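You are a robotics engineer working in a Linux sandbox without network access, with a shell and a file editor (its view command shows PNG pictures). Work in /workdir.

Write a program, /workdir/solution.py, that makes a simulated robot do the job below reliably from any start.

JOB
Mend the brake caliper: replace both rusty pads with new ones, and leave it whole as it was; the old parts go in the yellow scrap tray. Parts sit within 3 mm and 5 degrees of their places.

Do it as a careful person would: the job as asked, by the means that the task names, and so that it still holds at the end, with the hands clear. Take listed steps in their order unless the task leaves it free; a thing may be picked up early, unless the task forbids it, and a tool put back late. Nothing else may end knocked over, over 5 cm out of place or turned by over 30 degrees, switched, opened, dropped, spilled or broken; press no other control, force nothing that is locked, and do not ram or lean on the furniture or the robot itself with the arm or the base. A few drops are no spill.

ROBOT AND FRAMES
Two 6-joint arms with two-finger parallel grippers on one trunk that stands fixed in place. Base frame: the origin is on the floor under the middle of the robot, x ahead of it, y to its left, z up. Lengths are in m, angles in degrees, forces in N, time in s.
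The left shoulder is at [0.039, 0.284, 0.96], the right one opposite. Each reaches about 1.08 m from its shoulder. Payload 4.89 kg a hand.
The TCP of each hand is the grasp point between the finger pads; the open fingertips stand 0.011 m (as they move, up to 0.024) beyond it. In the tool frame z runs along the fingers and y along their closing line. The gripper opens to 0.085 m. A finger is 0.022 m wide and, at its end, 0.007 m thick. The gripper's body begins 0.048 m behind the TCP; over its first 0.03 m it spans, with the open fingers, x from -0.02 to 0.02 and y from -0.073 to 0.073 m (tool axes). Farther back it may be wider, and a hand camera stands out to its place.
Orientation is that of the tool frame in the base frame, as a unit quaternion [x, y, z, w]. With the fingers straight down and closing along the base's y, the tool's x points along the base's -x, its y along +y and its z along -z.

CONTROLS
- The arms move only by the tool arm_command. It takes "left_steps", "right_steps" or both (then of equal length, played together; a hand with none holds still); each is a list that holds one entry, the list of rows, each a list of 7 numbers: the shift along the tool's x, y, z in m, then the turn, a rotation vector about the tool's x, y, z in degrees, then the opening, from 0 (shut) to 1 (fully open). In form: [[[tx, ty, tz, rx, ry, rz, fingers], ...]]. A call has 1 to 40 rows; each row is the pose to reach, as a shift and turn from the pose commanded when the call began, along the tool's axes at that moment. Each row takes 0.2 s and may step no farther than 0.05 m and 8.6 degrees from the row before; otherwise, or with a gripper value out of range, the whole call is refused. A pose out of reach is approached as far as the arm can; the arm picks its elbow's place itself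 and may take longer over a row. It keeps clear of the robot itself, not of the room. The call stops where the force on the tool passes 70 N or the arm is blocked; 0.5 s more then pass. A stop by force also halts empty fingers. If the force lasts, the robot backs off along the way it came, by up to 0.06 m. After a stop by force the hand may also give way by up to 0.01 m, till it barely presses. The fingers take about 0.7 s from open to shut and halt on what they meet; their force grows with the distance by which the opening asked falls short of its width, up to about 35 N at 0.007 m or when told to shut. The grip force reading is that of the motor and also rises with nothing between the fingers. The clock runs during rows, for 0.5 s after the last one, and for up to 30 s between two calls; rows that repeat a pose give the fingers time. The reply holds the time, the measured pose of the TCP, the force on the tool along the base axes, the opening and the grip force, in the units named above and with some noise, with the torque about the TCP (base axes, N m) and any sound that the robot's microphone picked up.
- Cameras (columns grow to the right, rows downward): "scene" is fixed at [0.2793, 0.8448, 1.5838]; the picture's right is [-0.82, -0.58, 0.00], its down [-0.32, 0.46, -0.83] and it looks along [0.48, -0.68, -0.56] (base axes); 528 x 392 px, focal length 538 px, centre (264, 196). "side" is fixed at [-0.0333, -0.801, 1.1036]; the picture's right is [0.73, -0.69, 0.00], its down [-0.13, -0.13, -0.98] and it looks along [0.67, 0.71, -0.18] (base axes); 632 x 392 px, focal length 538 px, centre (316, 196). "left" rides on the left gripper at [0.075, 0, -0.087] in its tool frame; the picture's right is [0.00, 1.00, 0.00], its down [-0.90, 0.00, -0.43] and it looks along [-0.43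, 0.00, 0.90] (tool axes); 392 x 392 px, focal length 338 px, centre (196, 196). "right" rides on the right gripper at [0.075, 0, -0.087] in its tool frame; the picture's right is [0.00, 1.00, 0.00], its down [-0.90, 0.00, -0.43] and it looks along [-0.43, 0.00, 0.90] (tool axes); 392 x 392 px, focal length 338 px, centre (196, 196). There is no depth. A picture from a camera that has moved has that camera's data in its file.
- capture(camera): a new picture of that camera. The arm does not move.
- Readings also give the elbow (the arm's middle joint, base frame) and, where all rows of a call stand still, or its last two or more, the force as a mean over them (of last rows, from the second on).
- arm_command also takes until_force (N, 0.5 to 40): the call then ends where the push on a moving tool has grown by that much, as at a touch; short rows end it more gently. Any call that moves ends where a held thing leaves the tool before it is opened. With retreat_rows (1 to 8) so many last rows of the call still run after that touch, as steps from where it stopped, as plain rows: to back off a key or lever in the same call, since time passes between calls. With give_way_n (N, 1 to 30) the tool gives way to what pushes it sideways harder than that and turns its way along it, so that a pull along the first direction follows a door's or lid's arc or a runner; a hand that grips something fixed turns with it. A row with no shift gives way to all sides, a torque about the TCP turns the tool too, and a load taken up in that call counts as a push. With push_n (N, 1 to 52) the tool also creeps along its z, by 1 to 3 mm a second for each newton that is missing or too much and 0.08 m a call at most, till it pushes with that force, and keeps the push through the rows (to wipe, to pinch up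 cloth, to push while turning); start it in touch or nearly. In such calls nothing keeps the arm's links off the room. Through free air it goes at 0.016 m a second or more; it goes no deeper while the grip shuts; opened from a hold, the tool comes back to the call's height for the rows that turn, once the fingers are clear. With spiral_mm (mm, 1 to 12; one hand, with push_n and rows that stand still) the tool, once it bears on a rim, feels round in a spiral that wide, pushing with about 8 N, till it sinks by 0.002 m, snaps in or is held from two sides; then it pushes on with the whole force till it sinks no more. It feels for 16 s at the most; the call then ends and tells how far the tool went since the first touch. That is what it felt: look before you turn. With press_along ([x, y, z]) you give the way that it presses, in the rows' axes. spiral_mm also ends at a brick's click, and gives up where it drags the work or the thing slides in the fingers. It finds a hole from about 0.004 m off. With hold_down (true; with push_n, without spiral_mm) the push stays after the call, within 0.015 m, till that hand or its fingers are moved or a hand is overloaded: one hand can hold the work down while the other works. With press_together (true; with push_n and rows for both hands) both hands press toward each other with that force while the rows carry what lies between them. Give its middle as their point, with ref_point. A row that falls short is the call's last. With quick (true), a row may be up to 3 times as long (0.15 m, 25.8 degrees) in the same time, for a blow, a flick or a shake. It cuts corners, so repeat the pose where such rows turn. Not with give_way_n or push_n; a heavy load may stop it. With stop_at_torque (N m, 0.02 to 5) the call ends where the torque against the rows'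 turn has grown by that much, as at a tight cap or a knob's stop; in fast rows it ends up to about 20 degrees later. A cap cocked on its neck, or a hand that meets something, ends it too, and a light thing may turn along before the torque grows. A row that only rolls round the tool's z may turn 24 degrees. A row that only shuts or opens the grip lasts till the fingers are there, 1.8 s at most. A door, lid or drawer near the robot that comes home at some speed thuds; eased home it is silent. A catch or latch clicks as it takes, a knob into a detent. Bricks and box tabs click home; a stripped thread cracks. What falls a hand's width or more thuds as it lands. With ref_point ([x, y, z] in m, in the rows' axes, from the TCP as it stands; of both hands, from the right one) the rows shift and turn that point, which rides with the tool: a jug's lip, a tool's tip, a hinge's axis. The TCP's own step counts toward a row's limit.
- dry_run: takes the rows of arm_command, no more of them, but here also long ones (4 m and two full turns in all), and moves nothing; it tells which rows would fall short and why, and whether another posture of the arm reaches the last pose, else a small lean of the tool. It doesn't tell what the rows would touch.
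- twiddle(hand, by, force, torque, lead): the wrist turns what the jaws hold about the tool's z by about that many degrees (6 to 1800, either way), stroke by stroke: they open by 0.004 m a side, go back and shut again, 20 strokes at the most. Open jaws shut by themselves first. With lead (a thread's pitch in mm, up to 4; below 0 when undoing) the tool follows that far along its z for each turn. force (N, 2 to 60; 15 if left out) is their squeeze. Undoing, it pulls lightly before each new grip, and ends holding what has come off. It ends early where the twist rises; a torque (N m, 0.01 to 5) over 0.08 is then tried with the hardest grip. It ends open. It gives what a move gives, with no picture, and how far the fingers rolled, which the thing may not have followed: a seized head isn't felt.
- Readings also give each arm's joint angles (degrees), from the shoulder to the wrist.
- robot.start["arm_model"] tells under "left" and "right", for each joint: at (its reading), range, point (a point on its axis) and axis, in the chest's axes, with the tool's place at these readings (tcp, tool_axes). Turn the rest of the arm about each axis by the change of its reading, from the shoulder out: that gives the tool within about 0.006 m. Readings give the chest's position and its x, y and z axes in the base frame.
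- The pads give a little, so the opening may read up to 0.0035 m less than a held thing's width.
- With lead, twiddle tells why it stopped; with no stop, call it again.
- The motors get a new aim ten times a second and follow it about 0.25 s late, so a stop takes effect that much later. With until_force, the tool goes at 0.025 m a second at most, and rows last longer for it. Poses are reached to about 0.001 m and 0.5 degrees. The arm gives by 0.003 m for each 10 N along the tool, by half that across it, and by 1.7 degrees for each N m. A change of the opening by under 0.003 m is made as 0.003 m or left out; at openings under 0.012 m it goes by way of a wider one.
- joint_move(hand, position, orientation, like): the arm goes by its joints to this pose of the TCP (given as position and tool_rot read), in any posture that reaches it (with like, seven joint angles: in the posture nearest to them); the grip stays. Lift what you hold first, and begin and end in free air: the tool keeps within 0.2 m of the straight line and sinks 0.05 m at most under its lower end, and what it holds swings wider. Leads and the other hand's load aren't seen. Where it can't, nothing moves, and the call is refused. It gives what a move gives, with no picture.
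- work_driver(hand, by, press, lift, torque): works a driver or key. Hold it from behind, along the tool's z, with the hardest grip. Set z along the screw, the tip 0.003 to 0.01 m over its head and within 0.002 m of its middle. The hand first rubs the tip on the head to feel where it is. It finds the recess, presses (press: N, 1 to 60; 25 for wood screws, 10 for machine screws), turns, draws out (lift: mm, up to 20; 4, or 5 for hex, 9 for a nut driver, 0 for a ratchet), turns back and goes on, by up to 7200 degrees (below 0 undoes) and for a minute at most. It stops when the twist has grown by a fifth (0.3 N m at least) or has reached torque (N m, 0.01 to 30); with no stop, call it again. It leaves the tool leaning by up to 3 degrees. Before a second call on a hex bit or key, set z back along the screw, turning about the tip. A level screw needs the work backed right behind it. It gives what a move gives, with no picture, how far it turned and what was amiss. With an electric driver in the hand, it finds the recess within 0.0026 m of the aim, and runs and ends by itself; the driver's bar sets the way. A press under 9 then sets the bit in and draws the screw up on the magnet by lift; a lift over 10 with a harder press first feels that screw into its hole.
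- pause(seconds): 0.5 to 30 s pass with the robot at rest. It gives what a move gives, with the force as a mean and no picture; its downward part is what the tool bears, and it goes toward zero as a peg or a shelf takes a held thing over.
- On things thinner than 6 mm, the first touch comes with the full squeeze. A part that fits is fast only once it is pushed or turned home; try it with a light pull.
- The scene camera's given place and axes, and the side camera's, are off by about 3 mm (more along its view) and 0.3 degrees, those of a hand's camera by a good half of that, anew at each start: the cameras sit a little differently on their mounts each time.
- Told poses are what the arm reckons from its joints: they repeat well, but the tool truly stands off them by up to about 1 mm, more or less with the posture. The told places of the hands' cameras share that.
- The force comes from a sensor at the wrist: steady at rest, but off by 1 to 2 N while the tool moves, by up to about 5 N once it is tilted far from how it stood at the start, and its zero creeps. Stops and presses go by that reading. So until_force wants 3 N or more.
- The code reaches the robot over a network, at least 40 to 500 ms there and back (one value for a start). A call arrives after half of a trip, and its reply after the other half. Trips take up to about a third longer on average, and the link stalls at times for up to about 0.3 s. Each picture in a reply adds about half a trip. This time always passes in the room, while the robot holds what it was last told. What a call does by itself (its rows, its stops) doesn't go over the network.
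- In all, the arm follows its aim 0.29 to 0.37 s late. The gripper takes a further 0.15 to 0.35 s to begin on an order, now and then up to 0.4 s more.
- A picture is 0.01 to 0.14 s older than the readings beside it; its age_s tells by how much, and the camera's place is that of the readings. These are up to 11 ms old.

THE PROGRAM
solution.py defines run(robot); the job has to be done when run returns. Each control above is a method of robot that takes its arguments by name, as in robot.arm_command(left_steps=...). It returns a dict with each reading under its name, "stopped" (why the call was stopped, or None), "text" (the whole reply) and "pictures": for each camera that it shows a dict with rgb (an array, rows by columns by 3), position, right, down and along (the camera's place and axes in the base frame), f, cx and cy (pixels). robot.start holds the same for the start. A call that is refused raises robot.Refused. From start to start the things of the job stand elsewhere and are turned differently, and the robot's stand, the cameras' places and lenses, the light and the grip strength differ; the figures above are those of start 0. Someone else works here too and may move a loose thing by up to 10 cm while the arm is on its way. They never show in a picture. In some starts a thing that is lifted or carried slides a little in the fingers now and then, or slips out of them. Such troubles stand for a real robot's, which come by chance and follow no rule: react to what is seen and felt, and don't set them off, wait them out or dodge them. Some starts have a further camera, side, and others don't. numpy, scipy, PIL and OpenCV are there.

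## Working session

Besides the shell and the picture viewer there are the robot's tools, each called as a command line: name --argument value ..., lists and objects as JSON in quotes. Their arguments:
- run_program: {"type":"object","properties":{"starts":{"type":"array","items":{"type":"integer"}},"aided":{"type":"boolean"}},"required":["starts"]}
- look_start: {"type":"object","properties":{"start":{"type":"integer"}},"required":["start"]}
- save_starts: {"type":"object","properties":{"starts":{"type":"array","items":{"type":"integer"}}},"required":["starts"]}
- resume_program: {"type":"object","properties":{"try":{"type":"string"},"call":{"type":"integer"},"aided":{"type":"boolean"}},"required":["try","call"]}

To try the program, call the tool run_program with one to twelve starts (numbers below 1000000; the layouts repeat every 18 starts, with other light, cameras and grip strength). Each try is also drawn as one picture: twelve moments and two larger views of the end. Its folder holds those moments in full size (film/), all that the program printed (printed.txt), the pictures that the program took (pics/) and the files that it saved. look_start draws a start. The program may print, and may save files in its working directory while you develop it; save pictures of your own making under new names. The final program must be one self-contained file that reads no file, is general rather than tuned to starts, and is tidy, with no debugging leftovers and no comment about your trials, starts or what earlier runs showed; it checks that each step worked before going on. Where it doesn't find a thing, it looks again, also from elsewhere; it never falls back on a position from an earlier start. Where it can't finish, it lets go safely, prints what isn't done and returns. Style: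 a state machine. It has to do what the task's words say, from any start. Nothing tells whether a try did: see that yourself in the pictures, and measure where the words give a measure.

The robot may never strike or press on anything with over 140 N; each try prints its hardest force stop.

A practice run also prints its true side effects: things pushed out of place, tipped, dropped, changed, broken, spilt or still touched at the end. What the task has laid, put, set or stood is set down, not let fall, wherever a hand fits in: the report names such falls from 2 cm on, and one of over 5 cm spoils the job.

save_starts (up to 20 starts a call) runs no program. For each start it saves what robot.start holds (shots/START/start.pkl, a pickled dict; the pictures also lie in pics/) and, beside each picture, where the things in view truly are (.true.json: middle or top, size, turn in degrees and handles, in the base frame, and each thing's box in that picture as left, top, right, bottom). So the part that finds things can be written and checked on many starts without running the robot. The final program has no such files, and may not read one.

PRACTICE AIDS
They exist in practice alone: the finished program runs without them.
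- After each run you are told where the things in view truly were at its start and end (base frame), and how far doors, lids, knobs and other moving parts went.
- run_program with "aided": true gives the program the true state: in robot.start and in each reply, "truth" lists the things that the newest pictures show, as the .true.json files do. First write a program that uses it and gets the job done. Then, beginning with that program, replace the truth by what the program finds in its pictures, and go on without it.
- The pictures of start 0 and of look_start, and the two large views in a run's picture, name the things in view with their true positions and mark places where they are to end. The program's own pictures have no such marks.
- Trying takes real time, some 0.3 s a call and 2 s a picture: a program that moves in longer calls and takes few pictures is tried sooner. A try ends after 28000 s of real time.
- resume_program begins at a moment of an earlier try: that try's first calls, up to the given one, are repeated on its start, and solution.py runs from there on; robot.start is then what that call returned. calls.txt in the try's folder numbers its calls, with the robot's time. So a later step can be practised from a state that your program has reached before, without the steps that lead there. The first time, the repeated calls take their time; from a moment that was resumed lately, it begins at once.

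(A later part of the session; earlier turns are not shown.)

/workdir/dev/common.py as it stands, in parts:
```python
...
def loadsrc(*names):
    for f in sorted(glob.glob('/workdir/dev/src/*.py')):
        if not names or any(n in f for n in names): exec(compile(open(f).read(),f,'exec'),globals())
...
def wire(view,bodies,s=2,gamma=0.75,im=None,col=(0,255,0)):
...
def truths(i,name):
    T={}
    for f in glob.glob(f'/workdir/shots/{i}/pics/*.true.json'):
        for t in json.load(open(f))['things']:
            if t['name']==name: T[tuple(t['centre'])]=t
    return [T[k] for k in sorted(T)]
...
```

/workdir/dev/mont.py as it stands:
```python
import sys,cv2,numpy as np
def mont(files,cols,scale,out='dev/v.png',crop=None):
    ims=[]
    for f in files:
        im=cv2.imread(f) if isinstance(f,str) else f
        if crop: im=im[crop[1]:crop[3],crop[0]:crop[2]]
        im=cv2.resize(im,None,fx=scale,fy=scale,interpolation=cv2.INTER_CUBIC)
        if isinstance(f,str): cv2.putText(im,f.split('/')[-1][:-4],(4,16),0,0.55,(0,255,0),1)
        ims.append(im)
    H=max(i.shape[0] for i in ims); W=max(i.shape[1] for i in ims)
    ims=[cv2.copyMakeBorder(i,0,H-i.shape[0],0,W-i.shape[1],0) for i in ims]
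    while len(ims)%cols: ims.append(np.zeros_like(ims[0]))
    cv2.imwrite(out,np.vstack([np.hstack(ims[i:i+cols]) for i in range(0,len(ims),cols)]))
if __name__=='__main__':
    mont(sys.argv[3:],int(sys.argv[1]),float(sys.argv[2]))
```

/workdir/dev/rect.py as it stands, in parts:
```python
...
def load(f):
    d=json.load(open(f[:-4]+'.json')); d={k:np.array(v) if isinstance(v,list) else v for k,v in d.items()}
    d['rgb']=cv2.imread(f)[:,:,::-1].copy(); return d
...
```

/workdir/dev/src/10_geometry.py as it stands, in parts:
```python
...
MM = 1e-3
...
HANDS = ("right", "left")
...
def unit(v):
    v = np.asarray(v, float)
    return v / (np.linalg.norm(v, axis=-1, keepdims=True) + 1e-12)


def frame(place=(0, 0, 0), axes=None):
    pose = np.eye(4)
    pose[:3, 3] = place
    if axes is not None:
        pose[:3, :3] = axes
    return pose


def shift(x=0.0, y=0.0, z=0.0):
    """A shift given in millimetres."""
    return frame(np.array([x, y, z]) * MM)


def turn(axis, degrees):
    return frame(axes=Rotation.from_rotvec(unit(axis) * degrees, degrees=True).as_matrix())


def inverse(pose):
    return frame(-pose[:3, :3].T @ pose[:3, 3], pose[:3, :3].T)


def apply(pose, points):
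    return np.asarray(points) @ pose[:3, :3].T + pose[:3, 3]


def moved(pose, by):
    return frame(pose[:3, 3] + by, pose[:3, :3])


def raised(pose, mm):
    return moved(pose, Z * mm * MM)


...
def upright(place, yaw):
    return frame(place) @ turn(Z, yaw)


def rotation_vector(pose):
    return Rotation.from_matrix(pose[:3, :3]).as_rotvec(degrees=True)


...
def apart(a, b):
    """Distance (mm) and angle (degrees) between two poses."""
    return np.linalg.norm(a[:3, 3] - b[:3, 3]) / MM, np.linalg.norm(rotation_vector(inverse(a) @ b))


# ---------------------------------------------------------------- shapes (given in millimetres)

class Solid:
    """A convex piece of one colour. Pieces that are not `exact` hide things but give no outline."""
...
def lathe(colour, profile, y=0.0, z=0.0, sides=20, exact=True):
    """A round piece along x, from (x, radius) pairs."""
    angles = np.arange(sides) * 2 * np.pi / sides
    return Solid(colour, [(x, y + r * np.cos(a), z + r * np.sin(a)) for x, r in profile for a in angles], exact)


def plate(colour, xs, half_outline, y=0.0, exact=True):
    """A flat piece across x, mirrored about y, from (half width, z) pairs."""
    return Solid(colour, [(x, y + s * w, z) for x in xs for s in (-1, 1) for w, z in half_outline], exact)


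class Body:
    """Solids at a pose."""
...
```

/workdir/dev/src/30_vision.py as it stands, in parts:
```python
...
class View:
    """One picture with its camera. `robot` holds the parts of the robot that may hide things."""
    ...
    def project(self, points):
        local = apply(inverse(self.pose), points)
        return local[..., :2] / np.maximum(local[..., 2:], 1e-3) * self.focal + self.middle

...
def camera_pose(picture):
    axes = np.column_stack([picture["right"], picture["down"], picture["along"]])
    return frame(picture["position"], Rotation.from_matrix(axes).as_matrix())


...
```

View /workdir/dev/v.png

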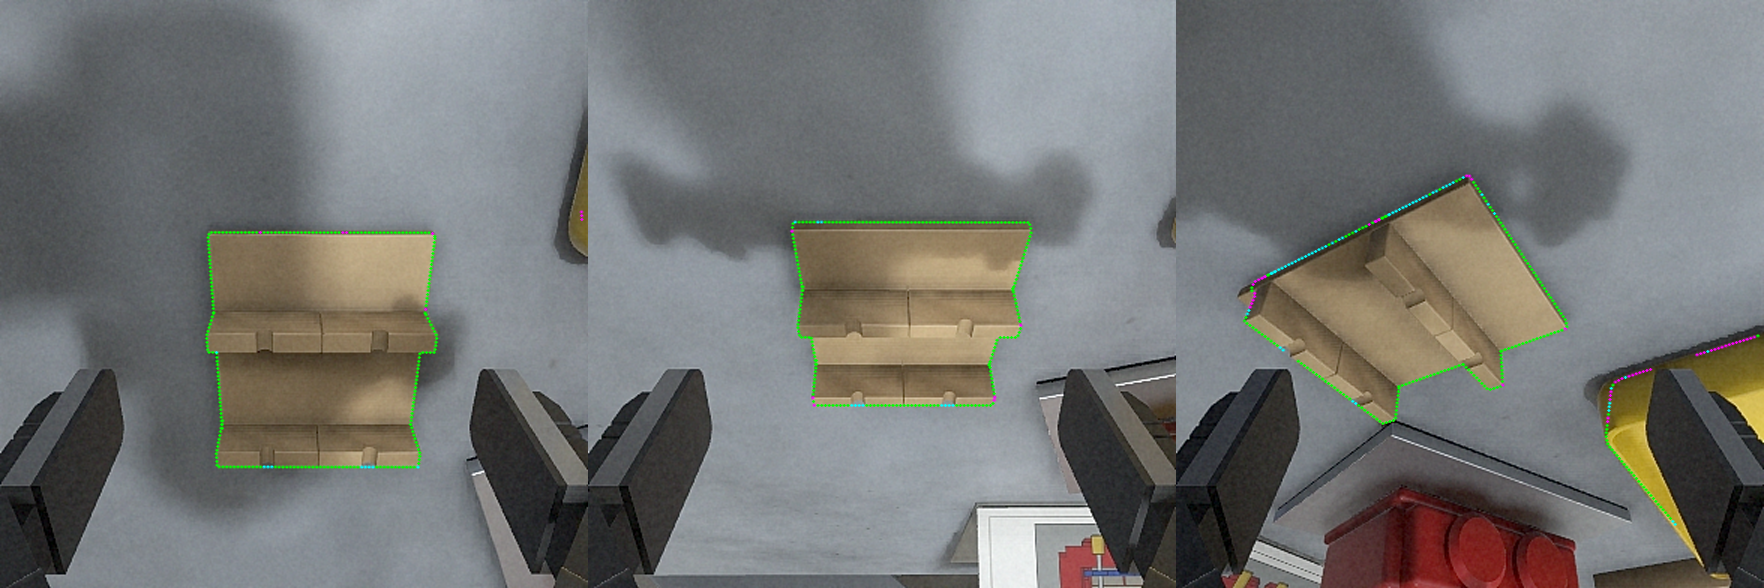

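```bash
cd /workdir && cat > dev/src/20_models.py <<'E'


# ---------------------------------------------------------------- the things of the job (millimetres)

SIDES = (-1, 1)

# Caliper: the pins go in along x, z is up from the table.
CALIPER = [
    box("steel", (-75, 75), (-95, 95), (0, 9), exact=False),
    box("red", (-46, 46), (-70, 70), (22, 26), 1.9),
    box("pocket", (-31, 31), (-46, 46), (9, 26.5), exact=False),
    box("steel", (-10.5, 10.5), (-36, 36), (26, 65), exact=False),
    box("nipple", (18, 27), (-61, -52), (66, 86), exact=False),
    *[box("red", (30 * s, 52 * s), (-62, 62), (25, 68), 4.5) for s in SIDES],
    *[box("red", (-40, 40), (45 * s, 70 * s), (25, 68), 4.5) for s in SIDES],
    *[box("red", (-18, 18), (37 * s, 46 * s), (26, 65), exact=False) for s in SIDES],
    *[lathe("red", [(45 * s, 20), (54.7 * s, 20), (59.7 * s, 16.7)], 24 * t, 46.7, 24) for s in SIDES for t in SIDES],
    *[box("red", (31 * s, 43 * s), (26 * t - 9, 26 * t + 9), (60, 89), 1.5) for s in SIDES for t in SIDES],
]
PIN_SEATS = [shift(-53, 26 * s, 80) for s in SIDES]
PAD_SEATS = [shift(23.5, 0, 26) @ turn(Z, 180), shift(-23.5, 0, 26)]

# Pin: from the middle of its head, x towards its point.
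PIN = [lathe("brass", [(-10, 6), (-9, 7), (9, 7), (10, 6)]), lathe("steel", [(10, 2.5), (97, 2.5), (102, 0.6)], sides=8)]
PIN_LYING = shift(z=7.4) @ turn(Y, 2.9)


def pad_solids(colour, lining):
    """A pad from the middle of its plate's foot: x towards the lining, z towards the tab."""
    return [plate(colour, (-2.4, 2.4), [(40.5, 0), (43, 3), (43, 46)]),
            plate(colour, (-2.4, 2.4), [(12, 40), (12, 79.3), (9.3, 82)]),
            *[plate(colour, (-2.4, 2.4), [(8.2, 40), (8.2, 62.7)], 26.2 * s) for s in SIDES],
            box("lining", (2.4, 2.5 + lining), (-36, 36), (4, 42))]


NEW_PAD, OLD_PAD = pad_solids("blue", 10), pad_solids("rust", 3)

RACK = [box("wood", (-57, 57), (-58, 58), (0, 6)), box("wood", (-22, 22), (-58, 58), (0, 24.5)),
        *[box("wood", (42 * s, 57 * s), (-58, 58), (0, 24.5)) for s in SIDES],
        *[box("wood", (-57, 57), (45 * s, 58 * s), (0, 24.5)) for s in SIDES]]
RACK_SEATS = [shift(37, 0, 6) @ turn(Z, 180), shift(-37, 0, 6)]

REST = [box("wood", (-50, 50), (-40, 40), (0, 4)),
        box("wood", (-19.8, -13.3), (-40, 40), (0, 22)), box("wood", (33.4, 40), (-40, 40), (0, 22))]
REST_SEATS = [shift(-32.5, 20 * s, 21.5) for s in SIDES]

TRAY = [box("yellow", (-55, 55), (-118, 118), (0, 4)),
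        *[Solid("yellow", [(x * s, y * t, z) for t in SIDES for x, y, z in
                           ((52, 116, 0), (55, 116, 0), (58, 122, 28), (62.5, 120, 28))]) for s in SIDES],
        *[Solid("yellow", [(x * t, y * s, z) for t in SIDES for x, y, z in
                           ((52, 115, 0), (52, 118, 0), (60, 121, 28), (58, 125.5, 28))]) for s in SIDES]]

# Leaflet: a leaning card that faces -x, with a prop behind it.
LEAFLET = [Solid("paper", [(x, 210 * s, z) for s in SIDES for x, z in ((-97, 0), (-94, 0), (36, 265), (39, 264))]),
           Solid("prop", [(x, 190 * s, z) for s in SIDES for x, z in ((-90, 0), (97, 0), (25, 230))], exact=False)]
TABLE = [box("table", (-2000, 2000), (-2000, 2000), (-60, 0), exact=False)]
E
cat > dev/src/40_robot.py <<'E'


# ---------------------------------------------------------------- the robot's shape and reach

WIDEST = 85.2
UPPER_ARM, FOREARM, ARM_OFFSET, WRIST_OFFSET, WRIST_TO_TCP = 0.425, 0.392, 0.134, 0.1, 0.242
STRETCH = 0.806
FINGERS_DOWN = turn(Y, 180)


def fingertip(gap):
    """How far the fingertips stand beyond the TCP (mm) at an opening (mm)."""
    return np.interp(gap, (0, 24, 40, 55, 70, WIDEST), (24.3, 24.2, 23.0, 20.6, 16.8, 11.0))


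def fingers(gap, exact=False):
    """The fingers as a hand camera sees them."""
    tip, half = fingertip(gap), gap / 2
    face = [(t * w, tip - back) for t in SIDES for w, back in ((8.3, 0), (10.9, 3.4), (10.9, 37.2))]
    return [solid for s in SIDES for solid in (
        Solid("rubber", [(x, s * y, z) for x, z in face for y in (half, half + 1.5)], exact),
        Solid("rubber", [(x, s * y, z) for x, z in face for y in (half + 1.5, half + 7.5)], False),
        Solid("rubber", [(t * x, s * (half + y), tip - back) for t in SIDES for x, y, back in
                         ((8, 7, 8), (12, 15, 25), (16, 1, 37), (20, 28, 45), (22, 1, 62), (22, 62 - half / 2, 95))], False))]


def beads(first, last, count):
    return np.linspace(first, last, count)


def hand_balls(gap):
    """Balls (x, y, z, radius) that cover the gripper and its camera, in the tool's frame."""
    tip, half = fingertip(gap), gap / 2
    balls = [[(0, 0, -90, 38), (0, 0, -120, 40), (0, 0, -150, 42)], beads((35, 0, -125, 14), (85, 0, -105, 14), 4),
             [(84, y, -103, 24) for y in (-8, 8)]]
    for s in SIDES:
        balls += [beads((x, s * (half + 3.5), tip - 3.5, 3.5), (x, s * (half + 3.5), tip - 34, 3.5), 6) for x in (-7.4, 0, 7.4)]
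        for x in (-6, 6):
            balls += [beads((x, s * (half + 7), tip - 17, 5), (x, s * (half + 12), tip - 46, 10), 4),
                      beads((x, s * (half + 20), tip - 52, 11), (x, s * (52 + gap / 9), -78, 13), 4),
                      beads((1.4 * x, s * (half + 10), tip - 54, 11), (1.4 * x, s * 15, -75, 12), 3)]
    return np.concatenate(balls) * MM


def placed(balls, pose):
    return np.column_stack([apply(pose, balls[:, :3]), balls[:, 3]])


def posture(base, pose):
    """The stretch of an arm (m), the roll of its wrist (degrees) and balls that cover it."""
    inward = -np.sign(base[1])
    wrist = pose[:3, 3] - WRIST_TO_TCP * pose[:3, 2]
    to = wrist - base
    bearing = np.arctan2(to[1], to[0]) - inward * np.arcsin(min(1, ARM_OFFSET / np.hypot(to[0], to[1])))
    ahead, across = np.array([[np.cos(bearing), np.sin(bearing), 0], [-np.sin(bearing), np.cos(bearing), 0]])
    link = unit(np.cross(pose[:3, 2], across))
    offset = inward * ARM_OFFSET * across
    end = wrist - WRIST_OFFSET * link - offset
    stretch = np.linalg.norm(end - base)
    roll = np.degrees(np.arctan2(pose[:3, 1] @ link, -pose[:3, 0] @ link))
    rise = np.arctan2(end[2] - base[2], (end - base) @ ahead) + np.arccos(
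        np.clip((UPPER_ARM ** 2 + stretch ** 2 - FOREARM ** 2) / (2 * UPPER_ARM * stretch), -1, 1))
    elbow = base + UPPER_ARM * (np.cos(rise) * ahead + np.sin(rise) * Z)
    links = [(base + offset, elbow + offset, 0.062, 6), (elbow, end, 0.046, 10), (end - 0.2 * offset, end + offset, 0.046, 4),
             (end + offset - 0.025 * link, wrist, 0.046, 4), (wrist - 0.025 * pose[:3, 2], wrist + 0.07 * pose[:3, 2], 0.045, 3)]
    return stretch, roll, np.concatenate([beads((*a, r), (*b, r), n) for a, b, r, n in links])
E
cat > dev/t.py <<'E'
exec(open('dev/common.py').read()); loadsrc('10_','20_','30_','40_')
def balls(v,B,s,im=None,g=0.6):
    if im is None: im=wire(v,[],s=s,gamma=g)
    for b in B:
        d=apply(inverse(v.pose),b[:3])[2]
        if d>0.05: u=v.project(b[:3]); cv2.circle(im,(int(u[0]*s),int(u[1]*s)),int(b[3]/d*v.focal*s),(0,255,0),1,cv2.LINE_AA)
    return im
ims=[]
for i,c,crop in((0,'side',(130,0,400,170)),(0,'scene',(260,0,528,290)),(4,'side',(100,0,500,300)),(13,'scene',(0,0,528,392))):
    st=pickle.load(open(f'shots/{i}/start.pkl','rb')); pc=st['pictures'][c]; v=View(pc,camera_pose(pc)); B=[]
    for h in HANDS:
        T=frame(st[h+'_position'],Rotation.from_quat(st[h+'_tool_rot']).as_matrix()); s,r,b=posture(np.array([0.06,0.42 if h=='left' else -0.42,0.96]),T); print(s,r,st[h+'_joint angles'][-1],b[6],st[h+'_elbow'])
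        B+=[b,placed(hand_balls(85),T)]
    s=900/(crop[2]-crop[0]); im=balls(v,np.concatenate(B),s)
    if i:
        t=truths(i,'brake pad leaflet')[0]; im=wire(v,[Body(LEAFLET,upright(t['centre'][:2]+[0.74],t['yaw']+90))],s=s,im=im,col=(255,0,255))
    ims.append(im[int(crop[1]*s):int(crop[3]*s),int(crop[0]*s):int(crop[2]*s)][:700])
mont(ims,2,1)
E
python3 dev/t.py
```

```text
0.5330116758982083 10.124867323810193 10.1 [ 0.06776544 -0.41861329  1.38492679  0.046     ] [0.067, -0.4117, 1.3852]
0.5575570602845777 -8.907070581039472 8.8 [0.15612803 0.40513149 1.3737189  0.046     ] [0.1548, 0.3981, 1.374]
0.5330116758982083 10.124867323810193 10.1 [ 0.06776544 -0.41861329  1.38492679  0.046     ] [0.067, -0.4117, 1.3852]
0.5575570602845777 -8.907070581039472 8.8 [0.15612803 0.40513149 1.3737189  0.046     ] [0.1548, 0.3981, 1.374]
0.6052535653267871 0.7060088298675216 0.7 [ 0.19584157 -0.41832605  1.36270245  0.046     ] [0.196, -0.411, 1.3631]
0.6121573102795007 10.564319951624928 -10.6 [0.173616   0.44118939 1.36898339 0.046     ] [0.175, 0.4341, 1.3691]
0.4907904002376254 6.5037003559510564 6.5 [ 0.04853696 -0.4213068   1.38484337  0.046     ] [0.0479, -0.414, 1.3851]
0.5309189622042882 6.444446549011493 -6.5 [0.08879045 0.42325198 1.38401124 0.046     ] [0.089, 0.4159, 1.3838]
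```

View /workdir/dev/v.png

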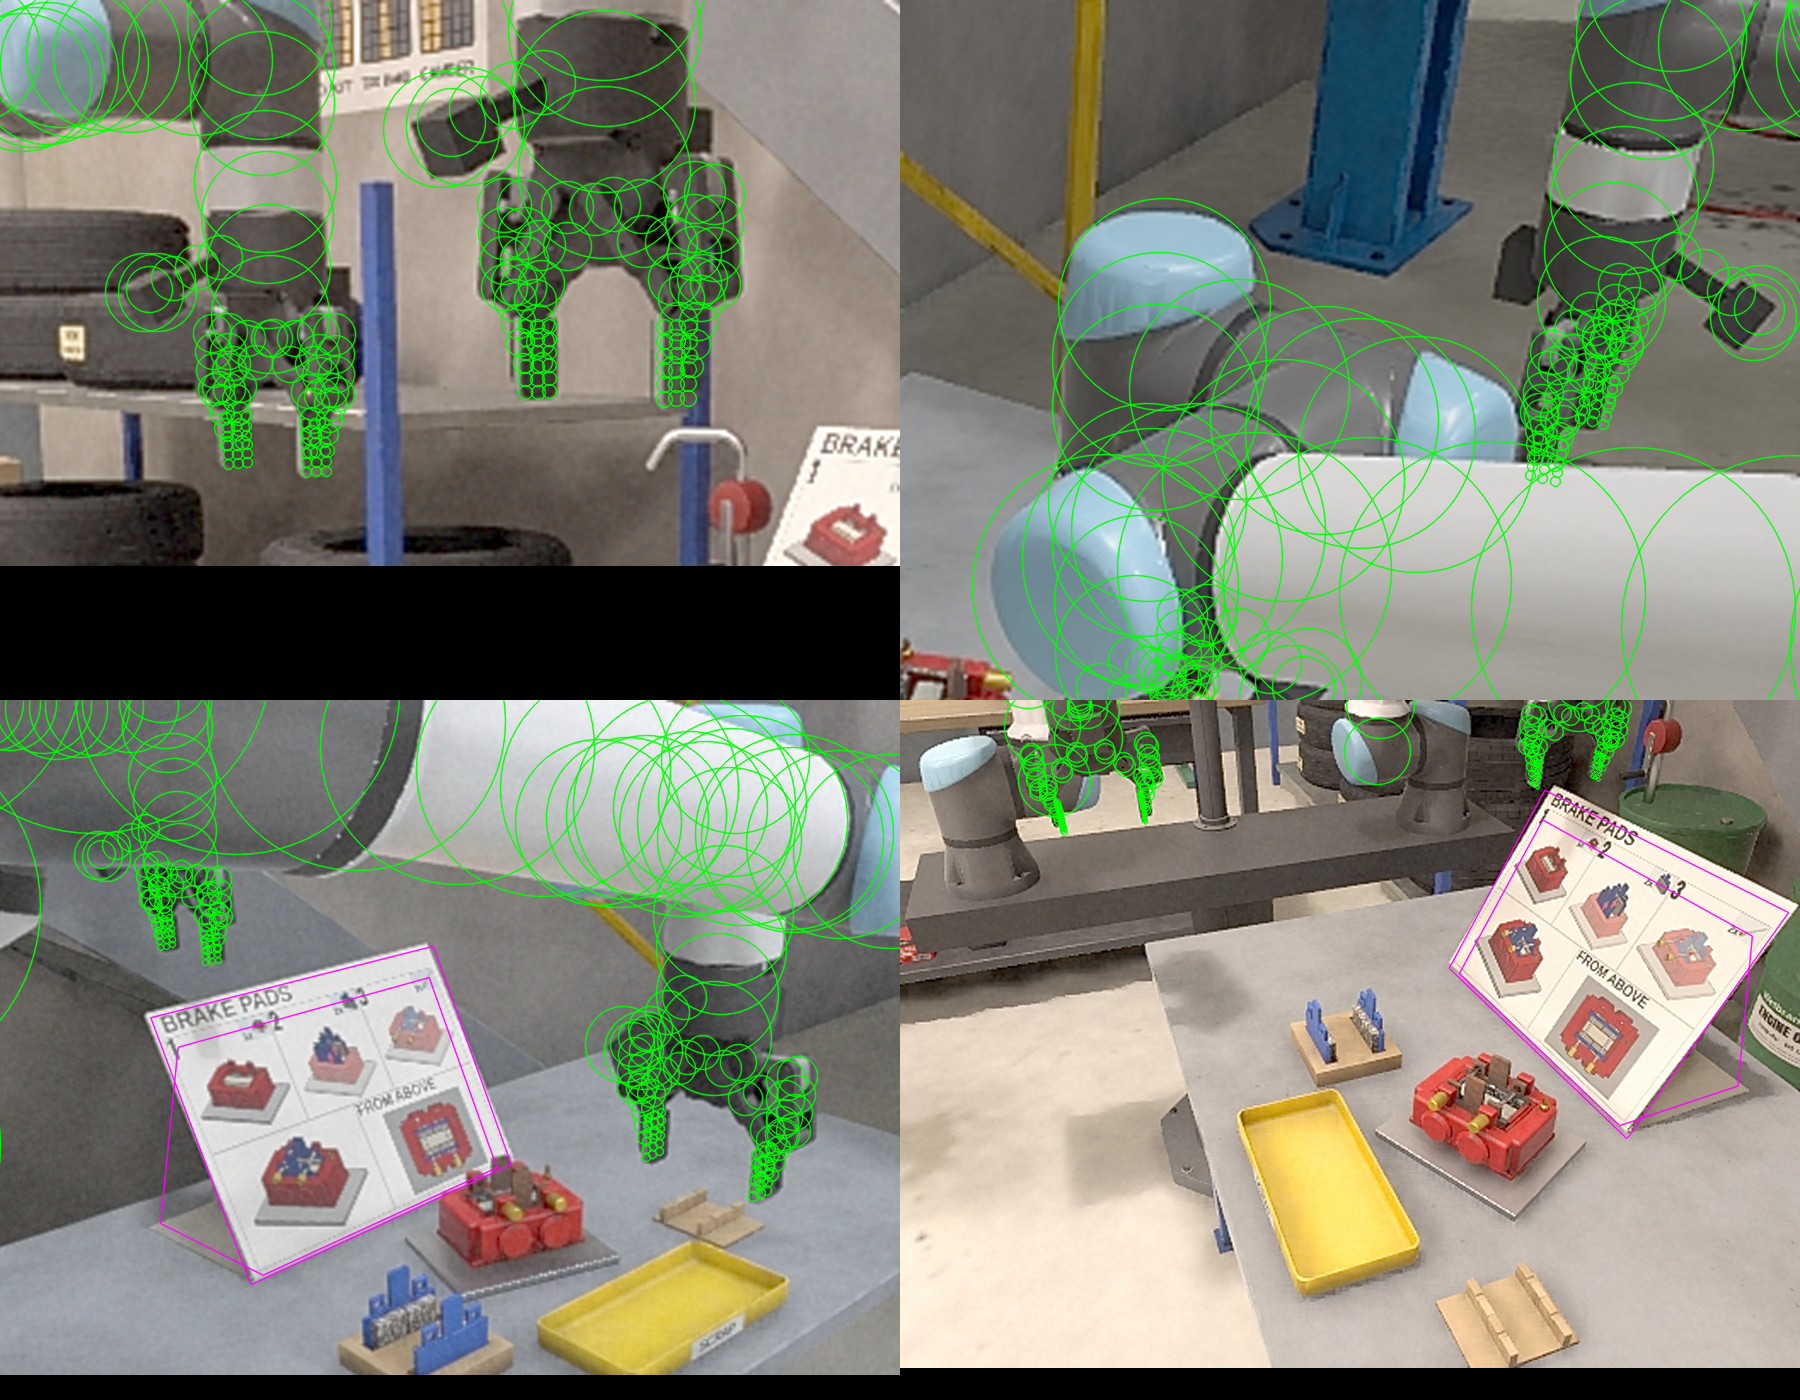

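```bash
cd /workdir && python3 - <<'E'
import re
s=open('dev/src/40_robot.py').read()
s=s.replace("[(84, y, -103, 24) for y in (-8, 8)]]","[(84, -8, -103, 22), (84, 8, -103, 22), (-42, 0, -112, 20)]]")
s=s.replace("(elbow, end, 0.046, 10)","(elbow, end, 0.047, 10)")
open('dev/src/40_robot.py','w').write(s)
E
cat > dev/src/45_hand.py <<'E'


class Hand:
    """One arm with its gripper and camera. Both hands share one record of readings."""

    def __init__(self, robot, readings, name):
        self.robot, self.readings, self.name = robot, readings, name
        chest = frame(readings["chest position"], np.transpose(readings["chest axes"]))
        self.base = apply(chest, readings["arm_model"][name]["point"][0])
        self.told_mount = self.mount = inverse(self.pose) @ camera_pose(readings["pictures"][name])
        self.opening = self.gap

    @property
    def pose(self):
        axes = Rotation.from_quat(self.readings[self.name + "_tool_rot"]).as_matrix()
        return frame(self.readings[self.name + "_position"], axes)

    @property
    def gap(self):
        return self.readings[self.name + "_finger_gap"] / MM

    @property
    def force(self):
        return np.array(self.readings[self.name + "_wrist_force"])

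    def move(self, *waypoints, step=40, opening=None, settle=2, **options):
        """Go straight from pose to pose in rows of `step` mm. Tells why the robot stopped, if it did."""
        self.opening = self.opening if opening is None else opening
        start = self.pose
        poses = route([start, *waypoints], step, min(8.0, step / 4 + 1))
        poses += [poses[-1] if poses else start] * settle
        for first in range(0, len(poses), 40):
            shifts = [inverse(start) @ pose for pose in poses[first:first + 40]]
            rows = [[*map(float, s[:3, 3]), *map(float, rotation_vector(s)), min(1.0, self.opening / 85)] for s in shifts]
            self.readings.update(self.robot.arm_command(**{self.name + "_steps": [rows]}, **options))
            if self.readings["stopped"]:
                return self.readings["stopped"]
            start = start @ shifts[-1]
        return None

    def look(self):
        picture = self.robot.capture(camera=self.name)["pictures"][self.name]
        tool = camera_pose(picture) @ inverse(self.told_mount)
        return View(picture, tool @ self.mount, [Body(fingers(self.gap), tool)])
E
python3 - <<'E'
s=open('/workdir/dev/src/10_geometry.py').read()
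s=s.replace('''

# ---------------------------------------------------------------- shapes''','''

def route(waypoints, mm, degrees):
    """Poses along straight lines between waypoints, at most so far apart. The first is left out."""
    poses = []
    for a, b in zip(waypoints, waypoints[1:]):
        distance, angle = apart(a, b)
        count = int(max(distance / mm, angle / degrees)) + 1
        twist = rotation_vector(inverse(a) @ b)
        for share in np.arange(1, count + 1) / count:
            poses.append(moved(a, share * (b - a)[:3, 3]) @ turn(twist, share * angle))
    return poses


# ---------------------------------------------------------------- shapes''')
open('/workdir/dev/src/10_geometry.py','w').write(s)
E
cat > dev/e5.py <<'E'
def run(robot):
    R=dict(robot.start); H=[Hand(robot,R,n) for n in HANDS]
    for h in H:
        s=np.sign(h.base[1]); up=raised(h.pose,max(0,1090-h.pose[2,3]*1000))
        h.move(up,upright((0.58,0.2*s,1.09),0)@turn(Y,-15)@FINGERS_DOWN,step=48); h.look()
        h.move(upright((0.58,0.2*s,1.09),-50*s)@turn(Y,-28)@FINGERS_DOWN,step=48); h.look()
E
cat dev/src/*.py dev/e5.py > solution.py
```

```text
(no output)
```

run_program --starts '[18,19,20,21,22,23,24,25,26,27,28,29]' --aided true

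```text
start 18: the program ran to its end; ended at 12 s after 8 calls; force stops 0; side effects: none; picture: runs/006_start18/film.png
truly, at the start (base frame, m): red caliper middle [0.899, -0.058, 0.784], turned -68.0 degrees; new blue pad middle [0.842, 0.19, 0.787], turned -90.0 degrees; new blue pad middle [0.778, 0.19, 0.787], turned 90.0 degrees; pad pin middle [0.883, -0.036, 0.82], turned -68.0 degrees; pad pin middle [0.902, -0.085, 0.82], turned -68.0 degrees; rusty pad middle [0.92, -0.049, 0.807], turned -68.0 degrees; rusty pad middle [0.878, -0.066, 0.807], turned 112.0 degrees; scrap top [0.703, -0.03, 0.744], turned -90.0 degrees
truly, at the end (base frame, m): red caliper middle [0.899, -0.058, 0.784], turned -68.0 degrees; new blue pad middle [0.842, 0.19, 0.787], turned -90.0 degrees; new blue pad middle [0.778, 0.19, 0.787], turned 90.0 degrees; pad pin middle [0.883, -0.036, 0.82], turned -68.0 degrees; pad pin middle [0.902, -0.085, 0.82], turned -68.0 degrees; rusty pad middle [0.92, -0.049, 0.807], turned -68.0 degrees; rusty pad middle [0.878, -0.066, 0.807], turned 112.0 degrees; scrap top [0.703, -0.03, 0.744], turned -90.0 degrees; yellow scrap tray middle [0.703, -0.03, 0.754], turned -90.0 degrees

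start 19: the program ran to its end; ended at 12 s after 8 calls; force stops 0; side effects: none; picture: runs/006_start19/film.png
truly, at the start (base frame, m): red caliper middle [0.903, -0.129, 0.784], turned -109.0 degrees; new blue pad middle [0.842, 0.09, 0.787], turned -90.0 degrees; new blue pad middle [0.778, 0.09, 0.787], turned 90.0 degrees; pad pin middle [0.905, -0.102, 0.82], turned -109.0 degrees; pad pin middle [0.888, -0.151, 0.82], turned -109.0 degrees; rusty pad middle [0.924, -0.137, 0.807], turned -109.0 degrees; rusty pad middle [0.882, -0.122, 0.807], turned 71.0 degrees; scrap top [0.703, -0.13, 0.744], turned -90.0 degrees; yellow scrap tray middle [0.703, -0.13, 0.754], turned -90.0 degrees
truly, at the end (base frame, m): red caliper middle [0.903, -0.129, 0.784], turned -109.0 degrees; new blue pad middle [0.842, 0.09, 0.787], turned -90.0 degrees; new blue pad middle [0.778, 0.09, 0.787], turned 90.0 degrees; pad pin middle [0.905, -0.102, 0.82], turned -109.0 degrees; pad pin middle [0.888, -0.151, 0.82], turned -109.0 degrees; rusty pad middle [0.924, -0.137, 0.807], turned -109.0 degrees; rusty pad middle [0.882, -0.122, 0.807], turned 71.0 degrees; scrap top [0.703, -0.13, 0.744], turned -90.0 degrees; yellow scrap tray middle [0.703, -0.13, 0.754], turned -90.0 degrees

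start 20: the program ran to its end; ended at 9 s after 8 calls; force stops 0; side effects: none; picture: runs/006_start20/film.png
truly, at the start (base frame, m): red caliper middle [0.896, -0.055, 0.784], turned -69.0 degrees; new blue pad middle [0.842, 0.14, 0.787], turned -90.0 degrees; new blue pad middle [0.778, 0.14, 0.787], turned 90.0 degrees; pad pin middle [0.88, -0.033, 0.82], turned -69.0 degrees; pad pin middle [0.898, -0.082, 0.82], turned -69.0 degrees; rusty pad middle [0.917, -0.047, 0.807], turned -69.0 degrees; rusty pad middle [0.874, -0.063, 0.807], turned 111.0 degrees; scrap top [0.703, -0.08, 0.744], turned -90.0 degrees; yellow scrap tray middle [0.703, -0.08, 0.754], turned -90.0 degrees
truly, at the end (base frame, m): red caliper middle [0.896, -0.055, 0.784], turned -69.0 degrees; new blue pad middle [0.842, 0.14, 0.787], turned -90.0 degrees; new blue pad middle [0.778, 0.14, 0.787], turned 90.0 degrees; pad pin middle [0.88, -0.033, 0.82], turned -69.0 degrees; pad pin middle [0.898, -0.082, 0.82], turned -69.0 degrees; rusty pad middle [0.917, -0.047, 0.807], turned -69.0 degrees; rusty pad middle [0.874, -0.063, 0.807], turned 111.0 degrees; scrap top [0.703, -0.08, 0.744], turned -90.0 degrees; yellow scrap tray middle [0.703, -0.08, 0.754], turned -90.0 degrees

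start 21: the program ran to its end; ended at 10 s after 8 calls; force stops 0; side effects: none; picture: runs/006_start21/film.png
truly, at the start (base frame, m): red caliper middle [0.871, -0.116, 0.784], turned -94.0 degrees; new blue pad middle [0.842, 0.14, 0.787], turned -90.0 degrees; new blue pad middle [0.778, 0.14, 0.787], turned 90.0 degrees; pad pin middle [0.866, -0.09, 0.82], turned -94.0 degrees; pad pin middle [0.862, -0.142, 0.82], turned -94.0 degrees; rusty pad middle [0.894, -0.118, 0.807], turned -94.0 degrees; rusty pad middle [0.849, -0.115, 0.807], turned 86.0 degrees; scrap top [0.703, -0.08, 0.744], turned -90.0 degrees; yellow scrap tray middle [0.703, -0.08, 0.754], turned -90.0 degrees
truly, at the end (base frame, m): red caliper middle [0.871, -0.116, 0.784], turned -94.0 degrees; new blue pad middle [0.842, 0.14, 0.787], turned -90.0 degrees; new blue pad middle [0.778, 0.14, 0.787], turned 90.0 degrees; pad pin middle [0.866, -0.09, 0.82], turned -94.0 degrees; pad pin middle [0.862, -0.142, 0.82], turned -94.0 degrees; rusty pad middle [0.894, -0.118, 0.807], turned -94.0 degrees; rusty pad middle [0.849, -0.115, 0.807], turned 86.0 degrees; scrap top [0.703, -0.08, 0.744], turned -90.0 degrees; yellow scrap tray middle [0.703, -0.08, 0.754], turned -90.0 degrees

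start 22: the program ran to its end; ended at 10 s after 8 calls; force stops 0; side effects: none; picture: runs/006_start22/film.png
truly, at the start (base frame, m): red caliper middle [0.874, 0.115, 0.784], turned -17.0 degrees; new blue pad middle [0.66, 0.042, 0.787], turned 0.0 degrees; new blue pad middle [0.66, -0.022, 0.787], turned 180.0 degrees; pad pin middle [0.847, 0.116, 0.82], turned -17.0 degrees; pad pin middle [0.897, 0.101, 0.82], turned -17.0 degrees; rusty pad middle [0.881, 0.137, 0.807], turned -17.0 degrees; rusty pad middle [0.867, 0.094, 0.807], turned 163.0 degrees; scrap top [0.88, -0.097, 0.744], turned 0.0 degrees; brake pad leaflet middle [0.831, 0.365, 0.873], turned 5.0 degrees
truly, at the end (base frame, m): red caliper middle [0.874, 0.115, 0.784], turned -17.0 degrees; new blue pad middle [0.66, 0.042, 0.787], turned 0.0 degrees; new blue pad middle [0.66, -0.022, 0.787], turned 180.0 degrees; pad pin middle [0.847, 0.116, 0.82], turned -17.0 degrees; pad pin middle [0.897, 0.101, 0.82], turned -17.0 degrees; rusty pad middle [0.881, 0.137, 0.807], turned -17.0 degrees; rusty pad middle [0.867, 0.094, 0.807], turned 163.0 degrees; scrap top [0.88, -0.097, 0.744], turned 0.0 degrees; brake pad leaflet middle [0.831, 0.365, 0.873], turned 5.0 degrees

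start 23: the program ran to its end; ended at 10 s after 8 calls; force stops 0; side effects: none; picture: runs/006_start23/film.png
truly, at the start (base frame, m): red caliper middle [0.901, -0.158, 0.784], turned -120.0 degrees; new blue pad middle [0.842, 0.09, 0.787], turned -90.0 degrees; new blue pad middle [0.778, 0.09, 0.787], turned 90.0 degrees; pad pin middle [0.907, -0.132, 0.82], turned -120.0 degrees; pad pin middle [0.881, -0.177, 0.82], turned -120.0 degrees; rusty pad middle [0.92, -0.169, 0.807], turned -120.0 degrees; rusty pad middle [0.881, -0.147, 0.807], turned 60.0 degrees; scrap top [0.703, -0.13, 0.744], turned -90.0 degrees; yellow scrap tray middle [0.703, -0.13, 0.754], turned -90.0 degrees
truly, at the end (base frame, m): red caliper middle [0.901, -0.158, 0.784], turned -120.0 degrees; new blue pad middle [0.842, 0.09, 0.787], turned -90.0 degrees; new blue pad middle [0.778, 0.09, 0.787], turned 90.0 degrees; pad pin middle [0.907, -0.132, 0.82], turned -120.0 degrees; pad pin middle [0.881, -0.177, 0.82], turned -120.0 degrees; rusty pad middle [0.92, -0.169, 0.807], turned -120.0 degrees; rusty pad middle [0.881, -0.147, 0.807], turned 60.0 degrees; scrap top [0.703, -0.13, 0.744], turned -90.0 degrees; yellow scrap tray middle [0.703, -0.13, 0.754], turned -90.0 degrees

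start 24: the program ran to its end; ended at 11 s after 8 calls; force stops 0; side effects: none; picture: runs/006_start24/film.png
truly, at the start (base frame, m): red caliper middle [0.904, -0.18, 0.784], turned -57.0 degrees; new blue pad middle [0.842, 0.14, 0.787], turned -90.0 degrees; new blue pad middle [0.778, 0.14, 0.787], turned 90.0 degrees; pad pin middle [0.884, -0.162, 0.82], turned -57.0 degrees; pad pin middle [0.912, -0.205, 0.82], turned -57.0 degrees; rusty pad middle [0.923, -0.167, 0.807], turned -57.0 degrees; rusty pad middle [0.885, -0.192, 0.807], turned 123.0 degrees; scrap top [0.703, -0.08, 0.744], turned -90.0 degrees; yellow scrap tray middle [0.703, -0.08, 0.754], turned -90.0 degrees
truly, at the end (base frame, m): red caliper middle [0.904, -0.18, 0.784], turned -57.0 degrees; new blue pad middle [0.842, 0.14, 0.787], turned -90.0 degrees; new blue pad middle [0.778, 0.14, 0.787], turned 90.0 degrees; pad pin middle [0.884, -0.162, 0.82], turned -57.0 degrees; pad pin middle [0.912, -0.205, 0.82], turned -57.0 degrees; rusty pad middle [0.923, -0.167, 0.807], turned -57.0 degrees; rusty pad middle [0.885, -0.192, 0.807], turned 123.0 degrees; scrap top [0.703, -0.08, 0.744], turned -90.0 degrees; yellow scrap tray middle [0.703, -0.08, 0.754], turned -90.0 degrees

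start 25: the program ran to its end; ended at 10 s after 8 calls; force stops 0; side effects: none; picture: runs/006_start25/film.png
truly, at the start (base frame, m): red caliper middle [0.896, -0.087, 0.784], turned -61.0 degrees; new blue pad middle [0.842, 0.14, 0.787], turned -90.0 degrees; new blue pad middle [0.778, 0.14, 0.787], turned 90.0 degrees; pad pin middle [0.878, -0.067, 0.82], turned -61.0 degrees; pad pin middle [0.902, -0.113, 0.82], turned -61.0 degrees; rusty pad middle [0.916, -0.076, 0.807], turned -61.0 degrees; rusty pad middle [0.877, -0.098, 0.807], turned 119.0 degrees; scrap top [0.703, -0.08, 0.744], turned -90.0 degrees; yellow scrap tray middle [0.703, -0.08, 0.754], turned -90.0 degrees
truly, at the end (base frame, m): red caliper middle [0.896, -0.087, 0.784], turned -61.0 degrees; new blue pad middle [0.842, 0.14, 0.787], turned -90.0 degrees; new blue pad middle [0.778, 0.14, 0.787], turned 90.0 degrees; pad pin middle [0.878, -0.067, 0.82], turned -61.0 degrees; pad pin middle [0.902, -0.113, 0.82], turned -61.0 degrees; rusty pad middle [0.916, -0.076, 0.807], turned -61.0 degrees; rusty pad middle [0.877, -0.098, 0.807], turned 119.0 degrees; scrap top [0.703, -0.08, 0.744], turned -90.0 degrees; yellow scrap tray middle [0.703, -0.08, 0.754], turned -90.0 degrees

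start 26: the program ran to its end; ended at 11 s after 8 calls; force stops 0; side effects: none; picture: runs/006_start26/film.png
truly, at the start (base frame, m): red caliper middle [0.895, -0.107, 0.784], turned -103.0 degrees; new blue pad middle [0.842, 0.09, 0.787], turned -90.0 degrees; new blue pad middle [0.778, 0.09, 0.787], turned 90.0 degrees; pad pin middle [0.894, -0.08, 0.82], turned -103.0 degrees; pad pin middle [0.883, -0.131, 0.82], turned -103.0 degrees; rusty pad middle [0.917, -0.112, 0.807], turned -103.0 degrees; rusty pad middle [0.873, -0.102, 0.807], turned 77.0 degrees; scrap top [0.703, -0.13, 0.744], turned -90.0 degrees; yellow scrap tray middle [0.703, -0.13, 0.754], turned -90.0 degrees
truly, at the end (base frame, m): red caliper middle [0.895, -0.107, 0.784], turned -103.0 degrees; new blue pad middle [0.842, 0.09, 0.787], turned -90.0 degrees; new blue pad middle [0.778, 0.09, 0.787], turned 90.0 degrees; pad pin middle [0.894, -0.08, 0.82], turned -103.0 degrees; pad pin middle [0.883, -0.131, 0.82], turned -103.0 degrees; rusty pad middle [0.917, -0.112, 0.807], turned -103.0 degrees; rusty pad middle [0.873, -0.102, 0.807], turned 77.0 degrees; scrap top [0.703, -0.13, 0.744], turned -90.0 degrees; yellow scrap tray middle [0.703, -0.13, 0.754], turned -90.0 degrees

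start 27: the program ran to its end; ended at 10 s after 8 calls; force stops 0; side effects: none; picture: runs/006_start27/film.png
truly, at the start (base frame, m): red caliper middle [0.905, -0.09, 0.784], turned -97.0 degrees; new blue pad middle [0.842, 0.19, 0.787], turned -90.0 degrees; new blue pad middle [0.778, 0.19, 0.787], turned 90.0 degrees; pad pin middle [0.901, -0.063, 0.82], turned -97.0 degrees; pad pin middle [0.895, -0.115, 0.82], turned -97.0 degrees; rusty pad middle [0.927, -0.093, 0.807], turned -97.0 degrees; rusty pad middle [0.883, -0.087, 0.807], turned 83.0 degrees; scrap top [0.703, -0.03, 0.744], turned -90.0 degrees; yellow scrap tray middle [0.703, -0.03, 0.754], turned -90.0 degrees
truly, at the end (base frame, m): red caliper middle [0.905, -0.09, 0.784], turned -97.0 degrees; new blue pad middle [0.842, 0.19, 0.787], turned -90.0 degrees; new blue pad middle [0.778, 0.19, 0.787], turned 90.0 degrees; pad pin middle [0.901, -0.063, 0.82], turned -97.0 degrees; pad pin middle [0.895, -0.115, 0.82], turned -97.0 degrees; rusty pad middle [0.927, -0.093, 0.807], turned -97.0 degrees; rusty pad middle [0.883, -0.087, 0.807], turned 83.0 degrees; scrap top [0.703, -0.03, 0.744], turned -90.0 degrees; yellow scrap tray middle [0.703, -0.03, 0.754], turned -90.0 degrees

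start 28: the program ran to its end; ended at 9 s after 8 calls; force stops 0; side effects: none; picture: runs/006_start28/film.png
truly, at the start (base frame, m): red caliper middle [0.939, -0.187, 0.784], turned -85.0 degrees; new blue pad middle [0.842, 0.09, 0.787], turned -90.0 degrees; new blue pad middle [0.778, 0.09, 0.787], turned 90.0 degrees; pad pin middle [0.93, -0.161, 0.82], turned -85.0 degrees; pad pin middle [0.934, -0.213, 0.82], turned -85.0 degrees; rusty pad middle [0.962, -0.185, 0.807], turned -85.0 degrees; rusty pad middle [0.917, -0.188, 0.807], turned 95.0 degrees; scrap top [0.703, -0.13, 0.744], turned -90.0 degrees; yellow scrap tray middle [0.703, -0.13, 0.754], turned -90.0 degrees
truly, at the end (base frame, m): red caliper middle [0.939, -0.187, 0.784], turned -85.0 degrees; new blue pad middle [0.842, 0.09, 0.787], turned -90.0 degrees; new blue pad middle [0.778, 0.09, 0.787], turned 90.0 degrees; pad pin middle [0.93, -0.161, 0.82], turned -85.0 degrees; pad pin middle [0.934, -0.213, 0.82], turned -85.0 degrees; rusty pad middle [0.962, -0.185, 0.807], turned -85.0 degrees; rusty pad middle [0.917, -0.188, 0.807], turned 95.0 degrees; scrap top [0.703, -0.13, 0.744], turned -90.0 degrees; yellow scrap tray middle [0.703, -0.13, 0.754], turned -90.0 degrees

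start 29: the program ran to its end; ended at 10 s after 8 calls; force stops 0; side effects: none; picture: runs/006_start29/film.png
truly, at the start (base frame, m): red caliper middle [0.878, -0.029, 0.784], turned -80.0 degrees; new blue pad middle [0.842, 0.24, 0.787], turned -90.0 degrees; new blue pad middle [0.778, 0.24, 0.787], turned 90.0 degrees; pad pin middle [0.867, -0.004, 0.82], turned -80.0 degrees; pad pin middle [0.876, -0.055, 0.82], turned -80.0 degrees; rusty pad middle [0.901, -0.025, 0.807], turned -80.0 degrees; rusty pad middle [0.856, -0.032, 0.807], turned 100.0 degrees; scrap top [0.703, 0.02, 0.744], turned -90.0 degrees; yellow scrap tray middle [0.703, 0.02, 0.754], turned -90.0 degrees
truly, at the end (base frame, m): red caliper middle [0.878, -0.029, 0.784], turned -80.0 degrees; new blue pad middle [0.842, 0.24, 0.787], turned -90.0 degrees; new blue pad middle [0.778, 0.24, 0.787], turned 90.0 degrees; pad pin middle [0.867, -0.004, 0.82], turned -80.0 degrees; pad pin middle [0.876, -0.055, 0.82], turned -80.0 degrees; rusty pad middle [0.901, -0.025, 0.807], turned -80.0 degrees; rusty pad middle [0.856, -0.032, 0.807], turned 100.0 degrees; scrap top [0.703, 0.02, 0.744], turned -90.0 degrees; yellow scrap tray middle [0.703, 0.02, 0.754], turned -90.0 degrees
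```

run_program --starts '[31,32,33,40,49]'

```text
start 31: the program ran to its end; ended at 11 s after 8 calls; force stops 0; side effects: none; picture: runs/007_start31/film.png
truly, at the start (base frame, m): red caliper middle [0.873, 0.098, 0.784], turned 27.0 degrees; new blue pad middle [0.66, 0.042, 0.787], turned 0.0 degrees; new blue pad middle [0.66, -0.022, 0.787], turned 180.0 degrees; pad pin middle [0.853, 0.08, 0.82], turned 27.0 degrees; pad pin middle [0.899, 0.104, 0.82], turned 27.0 degrees; rusty pad middle [0.863, 0.118, 0.807], turned 27.0 degrees; rusty pad middle [0.883, 0.078, 0.807], turned -153.0 degrees; scrap top [0.88, -0.097, 0.744], turned 0.0 degrees; brake pad leaflet middle [0.707, 0.35, 0.873], turned 3.0 degrees
truly, at the end (base frame, m): red caliper middle [0.873, 0.098, 0.784], turned 27.0 degrees; new blue pad middle [0.66, 0.042, 0.787], turned 0.0 degrees; new blue pad middle [0.66, -0.022, 0.787], turned 180.0 degrees; pad pin middle [0.853, 0.08, 0.82], turned 27.0 degrees; pad pin middle [0.899, 0.104, 0.82], turned 27.0 degrees; rusty pad middle [0.863, 0.118, 0.807], turned 27.0 degrees; rusty pad middle [0.883, 0.078, 0.807], turned -153.0 degrees; scrap top [0.88, -0.097, 0.744], turned 0.0 degrees; brake pad leaflet middle [0.707, 0.35, 0.873], turned 3.0 degrees

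start 32: the program ran to its end; ended at 13 s after 8 calls; force stops 0; side effects: none; picture: runs/007_start32/film.png
truly, at the start (base frame, m): red caliper middle [0.925, -0.15, 0.784], turned -98.0 degrees; new blue pad middle [0.842, 0.09, 0.787], turned -90.0 degrees; new blue pad middle [0.778, 0.09, 0.787], turned 90.0 degrees; pad pin middle [0.921, -0.123, 0.82], turned -98.0 degrees; pad pin middle [0.914, -0.175, 0.82], turned -98.0 degrees; rusty pad middle [0.947, -0.153, 0.807], turned -98.0 degrees; rusty pad middle [0.902, -0.147, 0.807], turned 82.0 degrees; scrap top [0.738, -0.098, 0.744], turned -91.0 degrees; yellow scrap tray middle [0.738, -0.098, 0.754], turned -91.0 degrees
truly, at the end (base frame, m): red caliper middle [0.925, -0.15, 0.784], turned -98.0 degrees; new blue pad middle [0.842, 0.09, 0.787], turned -90.0 degrees; new blue pad middle [0.778, 0.09, 0.787], turned 90.0 degrees; pad pin middle [0.921, -0.123, 0.82], turned -98.0 degrees; pad pin middle [0.914, -0.175, 0.82], turned -98.0 degrees; rusty pad middle [0.947, -0.153, 0.807], turned -98.0 degrees; rusty pad middle [0.902, -0.147, 0.807], turned 82.0 degrees; scrap top [0.738, -0.098, 0.744], turned -91.0 degrees; yellow scrap tray middle [0.738, -0.098, 0.754], turned -91.0 degrees

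start 33: the program ran to its end; ended at 11 s after 8 calls; force stops 0; side effects: none; picture: runs/007_start33/film.png
truly, at the start (base frame, m): red caliper middle [0.901, -0.144, 0.784], turned -61.0 degrees; new blue pad middle [0.842, 0.09, 0.787], turned -90.0 degrees; new blue pad middle [0.778, 0.09, 0.787], turned 90.0 degrees; pad pin middle [0.882, -0.125, 0.82], turned -61.0 degrees; pad pin middle [0.908, -0.171, 0.82], turned -61.0 degrees; rusty pad middle [0.921, -0.133, 0.807], turned -61.0 degrees; rusty pad middle [0.882, -0.155, 0.807], turned 119.0 degrees; scrap top [0.703, -0.13, 0.744], turned -90.0 degrees; yellow scrap tray middle [0.703, -0.13, 0.754], turned -90.0 degrees
truly, at the end (base frame, m): red caliper middle [0.901, -0.144, 0.784], turned -61.0 degrees; new blue pad middle [0.842, 0.09, 0.787], turned -90.0 degrees; new blue pad middle [0.778, 0.09, 0.787], turned 90.0 degrees; pad pin middle [0.882, -0.125, 0.82], turned -61.0 degrees; pad pin middle [0.908, -0.171, 0.82], turned -61.0 degrees; rusty pad middle [0.921, -0.133, 0.807], turned -61.0 degrees; rusty pad middle [0.882, -0.155, 0.807], turned 119.0 degrees; scrap top [0.703, -0.13, 0.744], turned -90.0 degrees; yellow scrap tray middle [0.703, -0.13, 0.754], turned -90.0 degrees

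start 40: the program ran to its end; ended at 11 s after 8 calls; force stops 0; side effects: none; picture: runs/007_start40/film.png
truly, at the start (base frame, m): red caliper middle [0.874, 0.115, 0.784], turned -17.0 degrees; new blue pad middle [0.66, 0.042, 0.787], turned 0.0 degrees; new blue pad middle [0.66, -0.022, 0.787], turned 180.0 degrees; pad pin middle [0.847, 0.116, 0.82], turned -17.0 degrees; pad pin middle [0.897, 0.101, 0.82], turned -17.0 degrees; rusty pad middle [0.881, 0.137, 0.807], turned -17.0 degrees; rusty pad middle [0.867, 0.094, 0.807], turned 163.0 degrees; scrap top [0.88, -0.097, 0.744], turned 0.0 degrees; brake pad leaflet middle [0.831, 0.365, 0.873], turned 5.0 degrees; yellow scrap tray middle [0.88, -0.097, 0.754], turned 0.0 degrees
truly, at the end (base frame, m): red caliper middle [0.874, 0.115, 0.784], turned -17.0 degrees; new blue pad middle [0.66, 0.042, 0.787], turned 0.0 degrees; new blue pad middle [0.66, -0.022, 0.787], turned 180.0 degrees; pad pin middle [0.847, 0.116, 0.82], turned -17.0 degrees; pad pin middle [0.897, 0.101, 0.82], turned -17.0 degrees; rusty pad middle [0.881, 0.137, 0.807], turned -17.0 degrees; rusty pad middle [0.867, 0.094, 0.807], turned 163.0 degrees; scrap top [0.88, -0.097, 0.744], turned 0.0 degrees; brake pad leaflet middle [0.831, 0.365, 0.873], turned 5.0 degrees

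start 49: the program ran to its end; ended at 12 s after 8 calls; force stops 0; side effects: none; picture: runs/007_start49/film.png
truly, at the start (base frame, m): red caliper middle [0.873, 0.098, 0.784], turned 27.0 degrees; new blue pad middle [0.66, 0.042, 0.787], turned 0.0 degrees; new blue pad middle [0.66, -0.022, 0.787], turned 180.0 degrees; pad pin middle [0.853, 0.08, 0.82], turned 27.0 degrees; pad pin middle [0.899, 0.104, 0.82], turned 27.0 degrees; rusty pad middle [0.863, 0.118, 0.807], turned 27.0 degrees; rusty pad middle [0.883, 0.078, 0.807], turned -153.0 degrees; scrap top [0.88, -0.097, 0.744], turned 0.0 degrees; brake pad leaflet middle [0.707, 0.35, 0.873], turned 3.0 degrees; yellow scrap tray middle [0.88, -0.097, 0.754], turned 0.0 degrees
truly, at the end (base frame, m): red caliper middle [0.873, 0.098, 0.784], turned 27.0 degrees; new blue pad middle [0.66, 0.042, 0.787], turned 0.0 degrees; new blue pad middle [0.66, -0.022, 0.787], turned 180.0 degrees; pad pin middle [0.853, 0.08, 0.82], turned 27.0 degrees; pad pin middle [0.899, 0.104, 0.82], turned 27.0 degrees; rusty pad middle [0.863, 0.118, 0.807], turned 27.0 degrees; rusty pad middle [0.883, 0.078, 0.807], turned -153.0 degrees; scrap top [0.88, -0.097, 0.744], turned 0.0 degrees; brake pad leaflet middle [0.707, 0.35, 0.873], turned 3.0 degrees
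```

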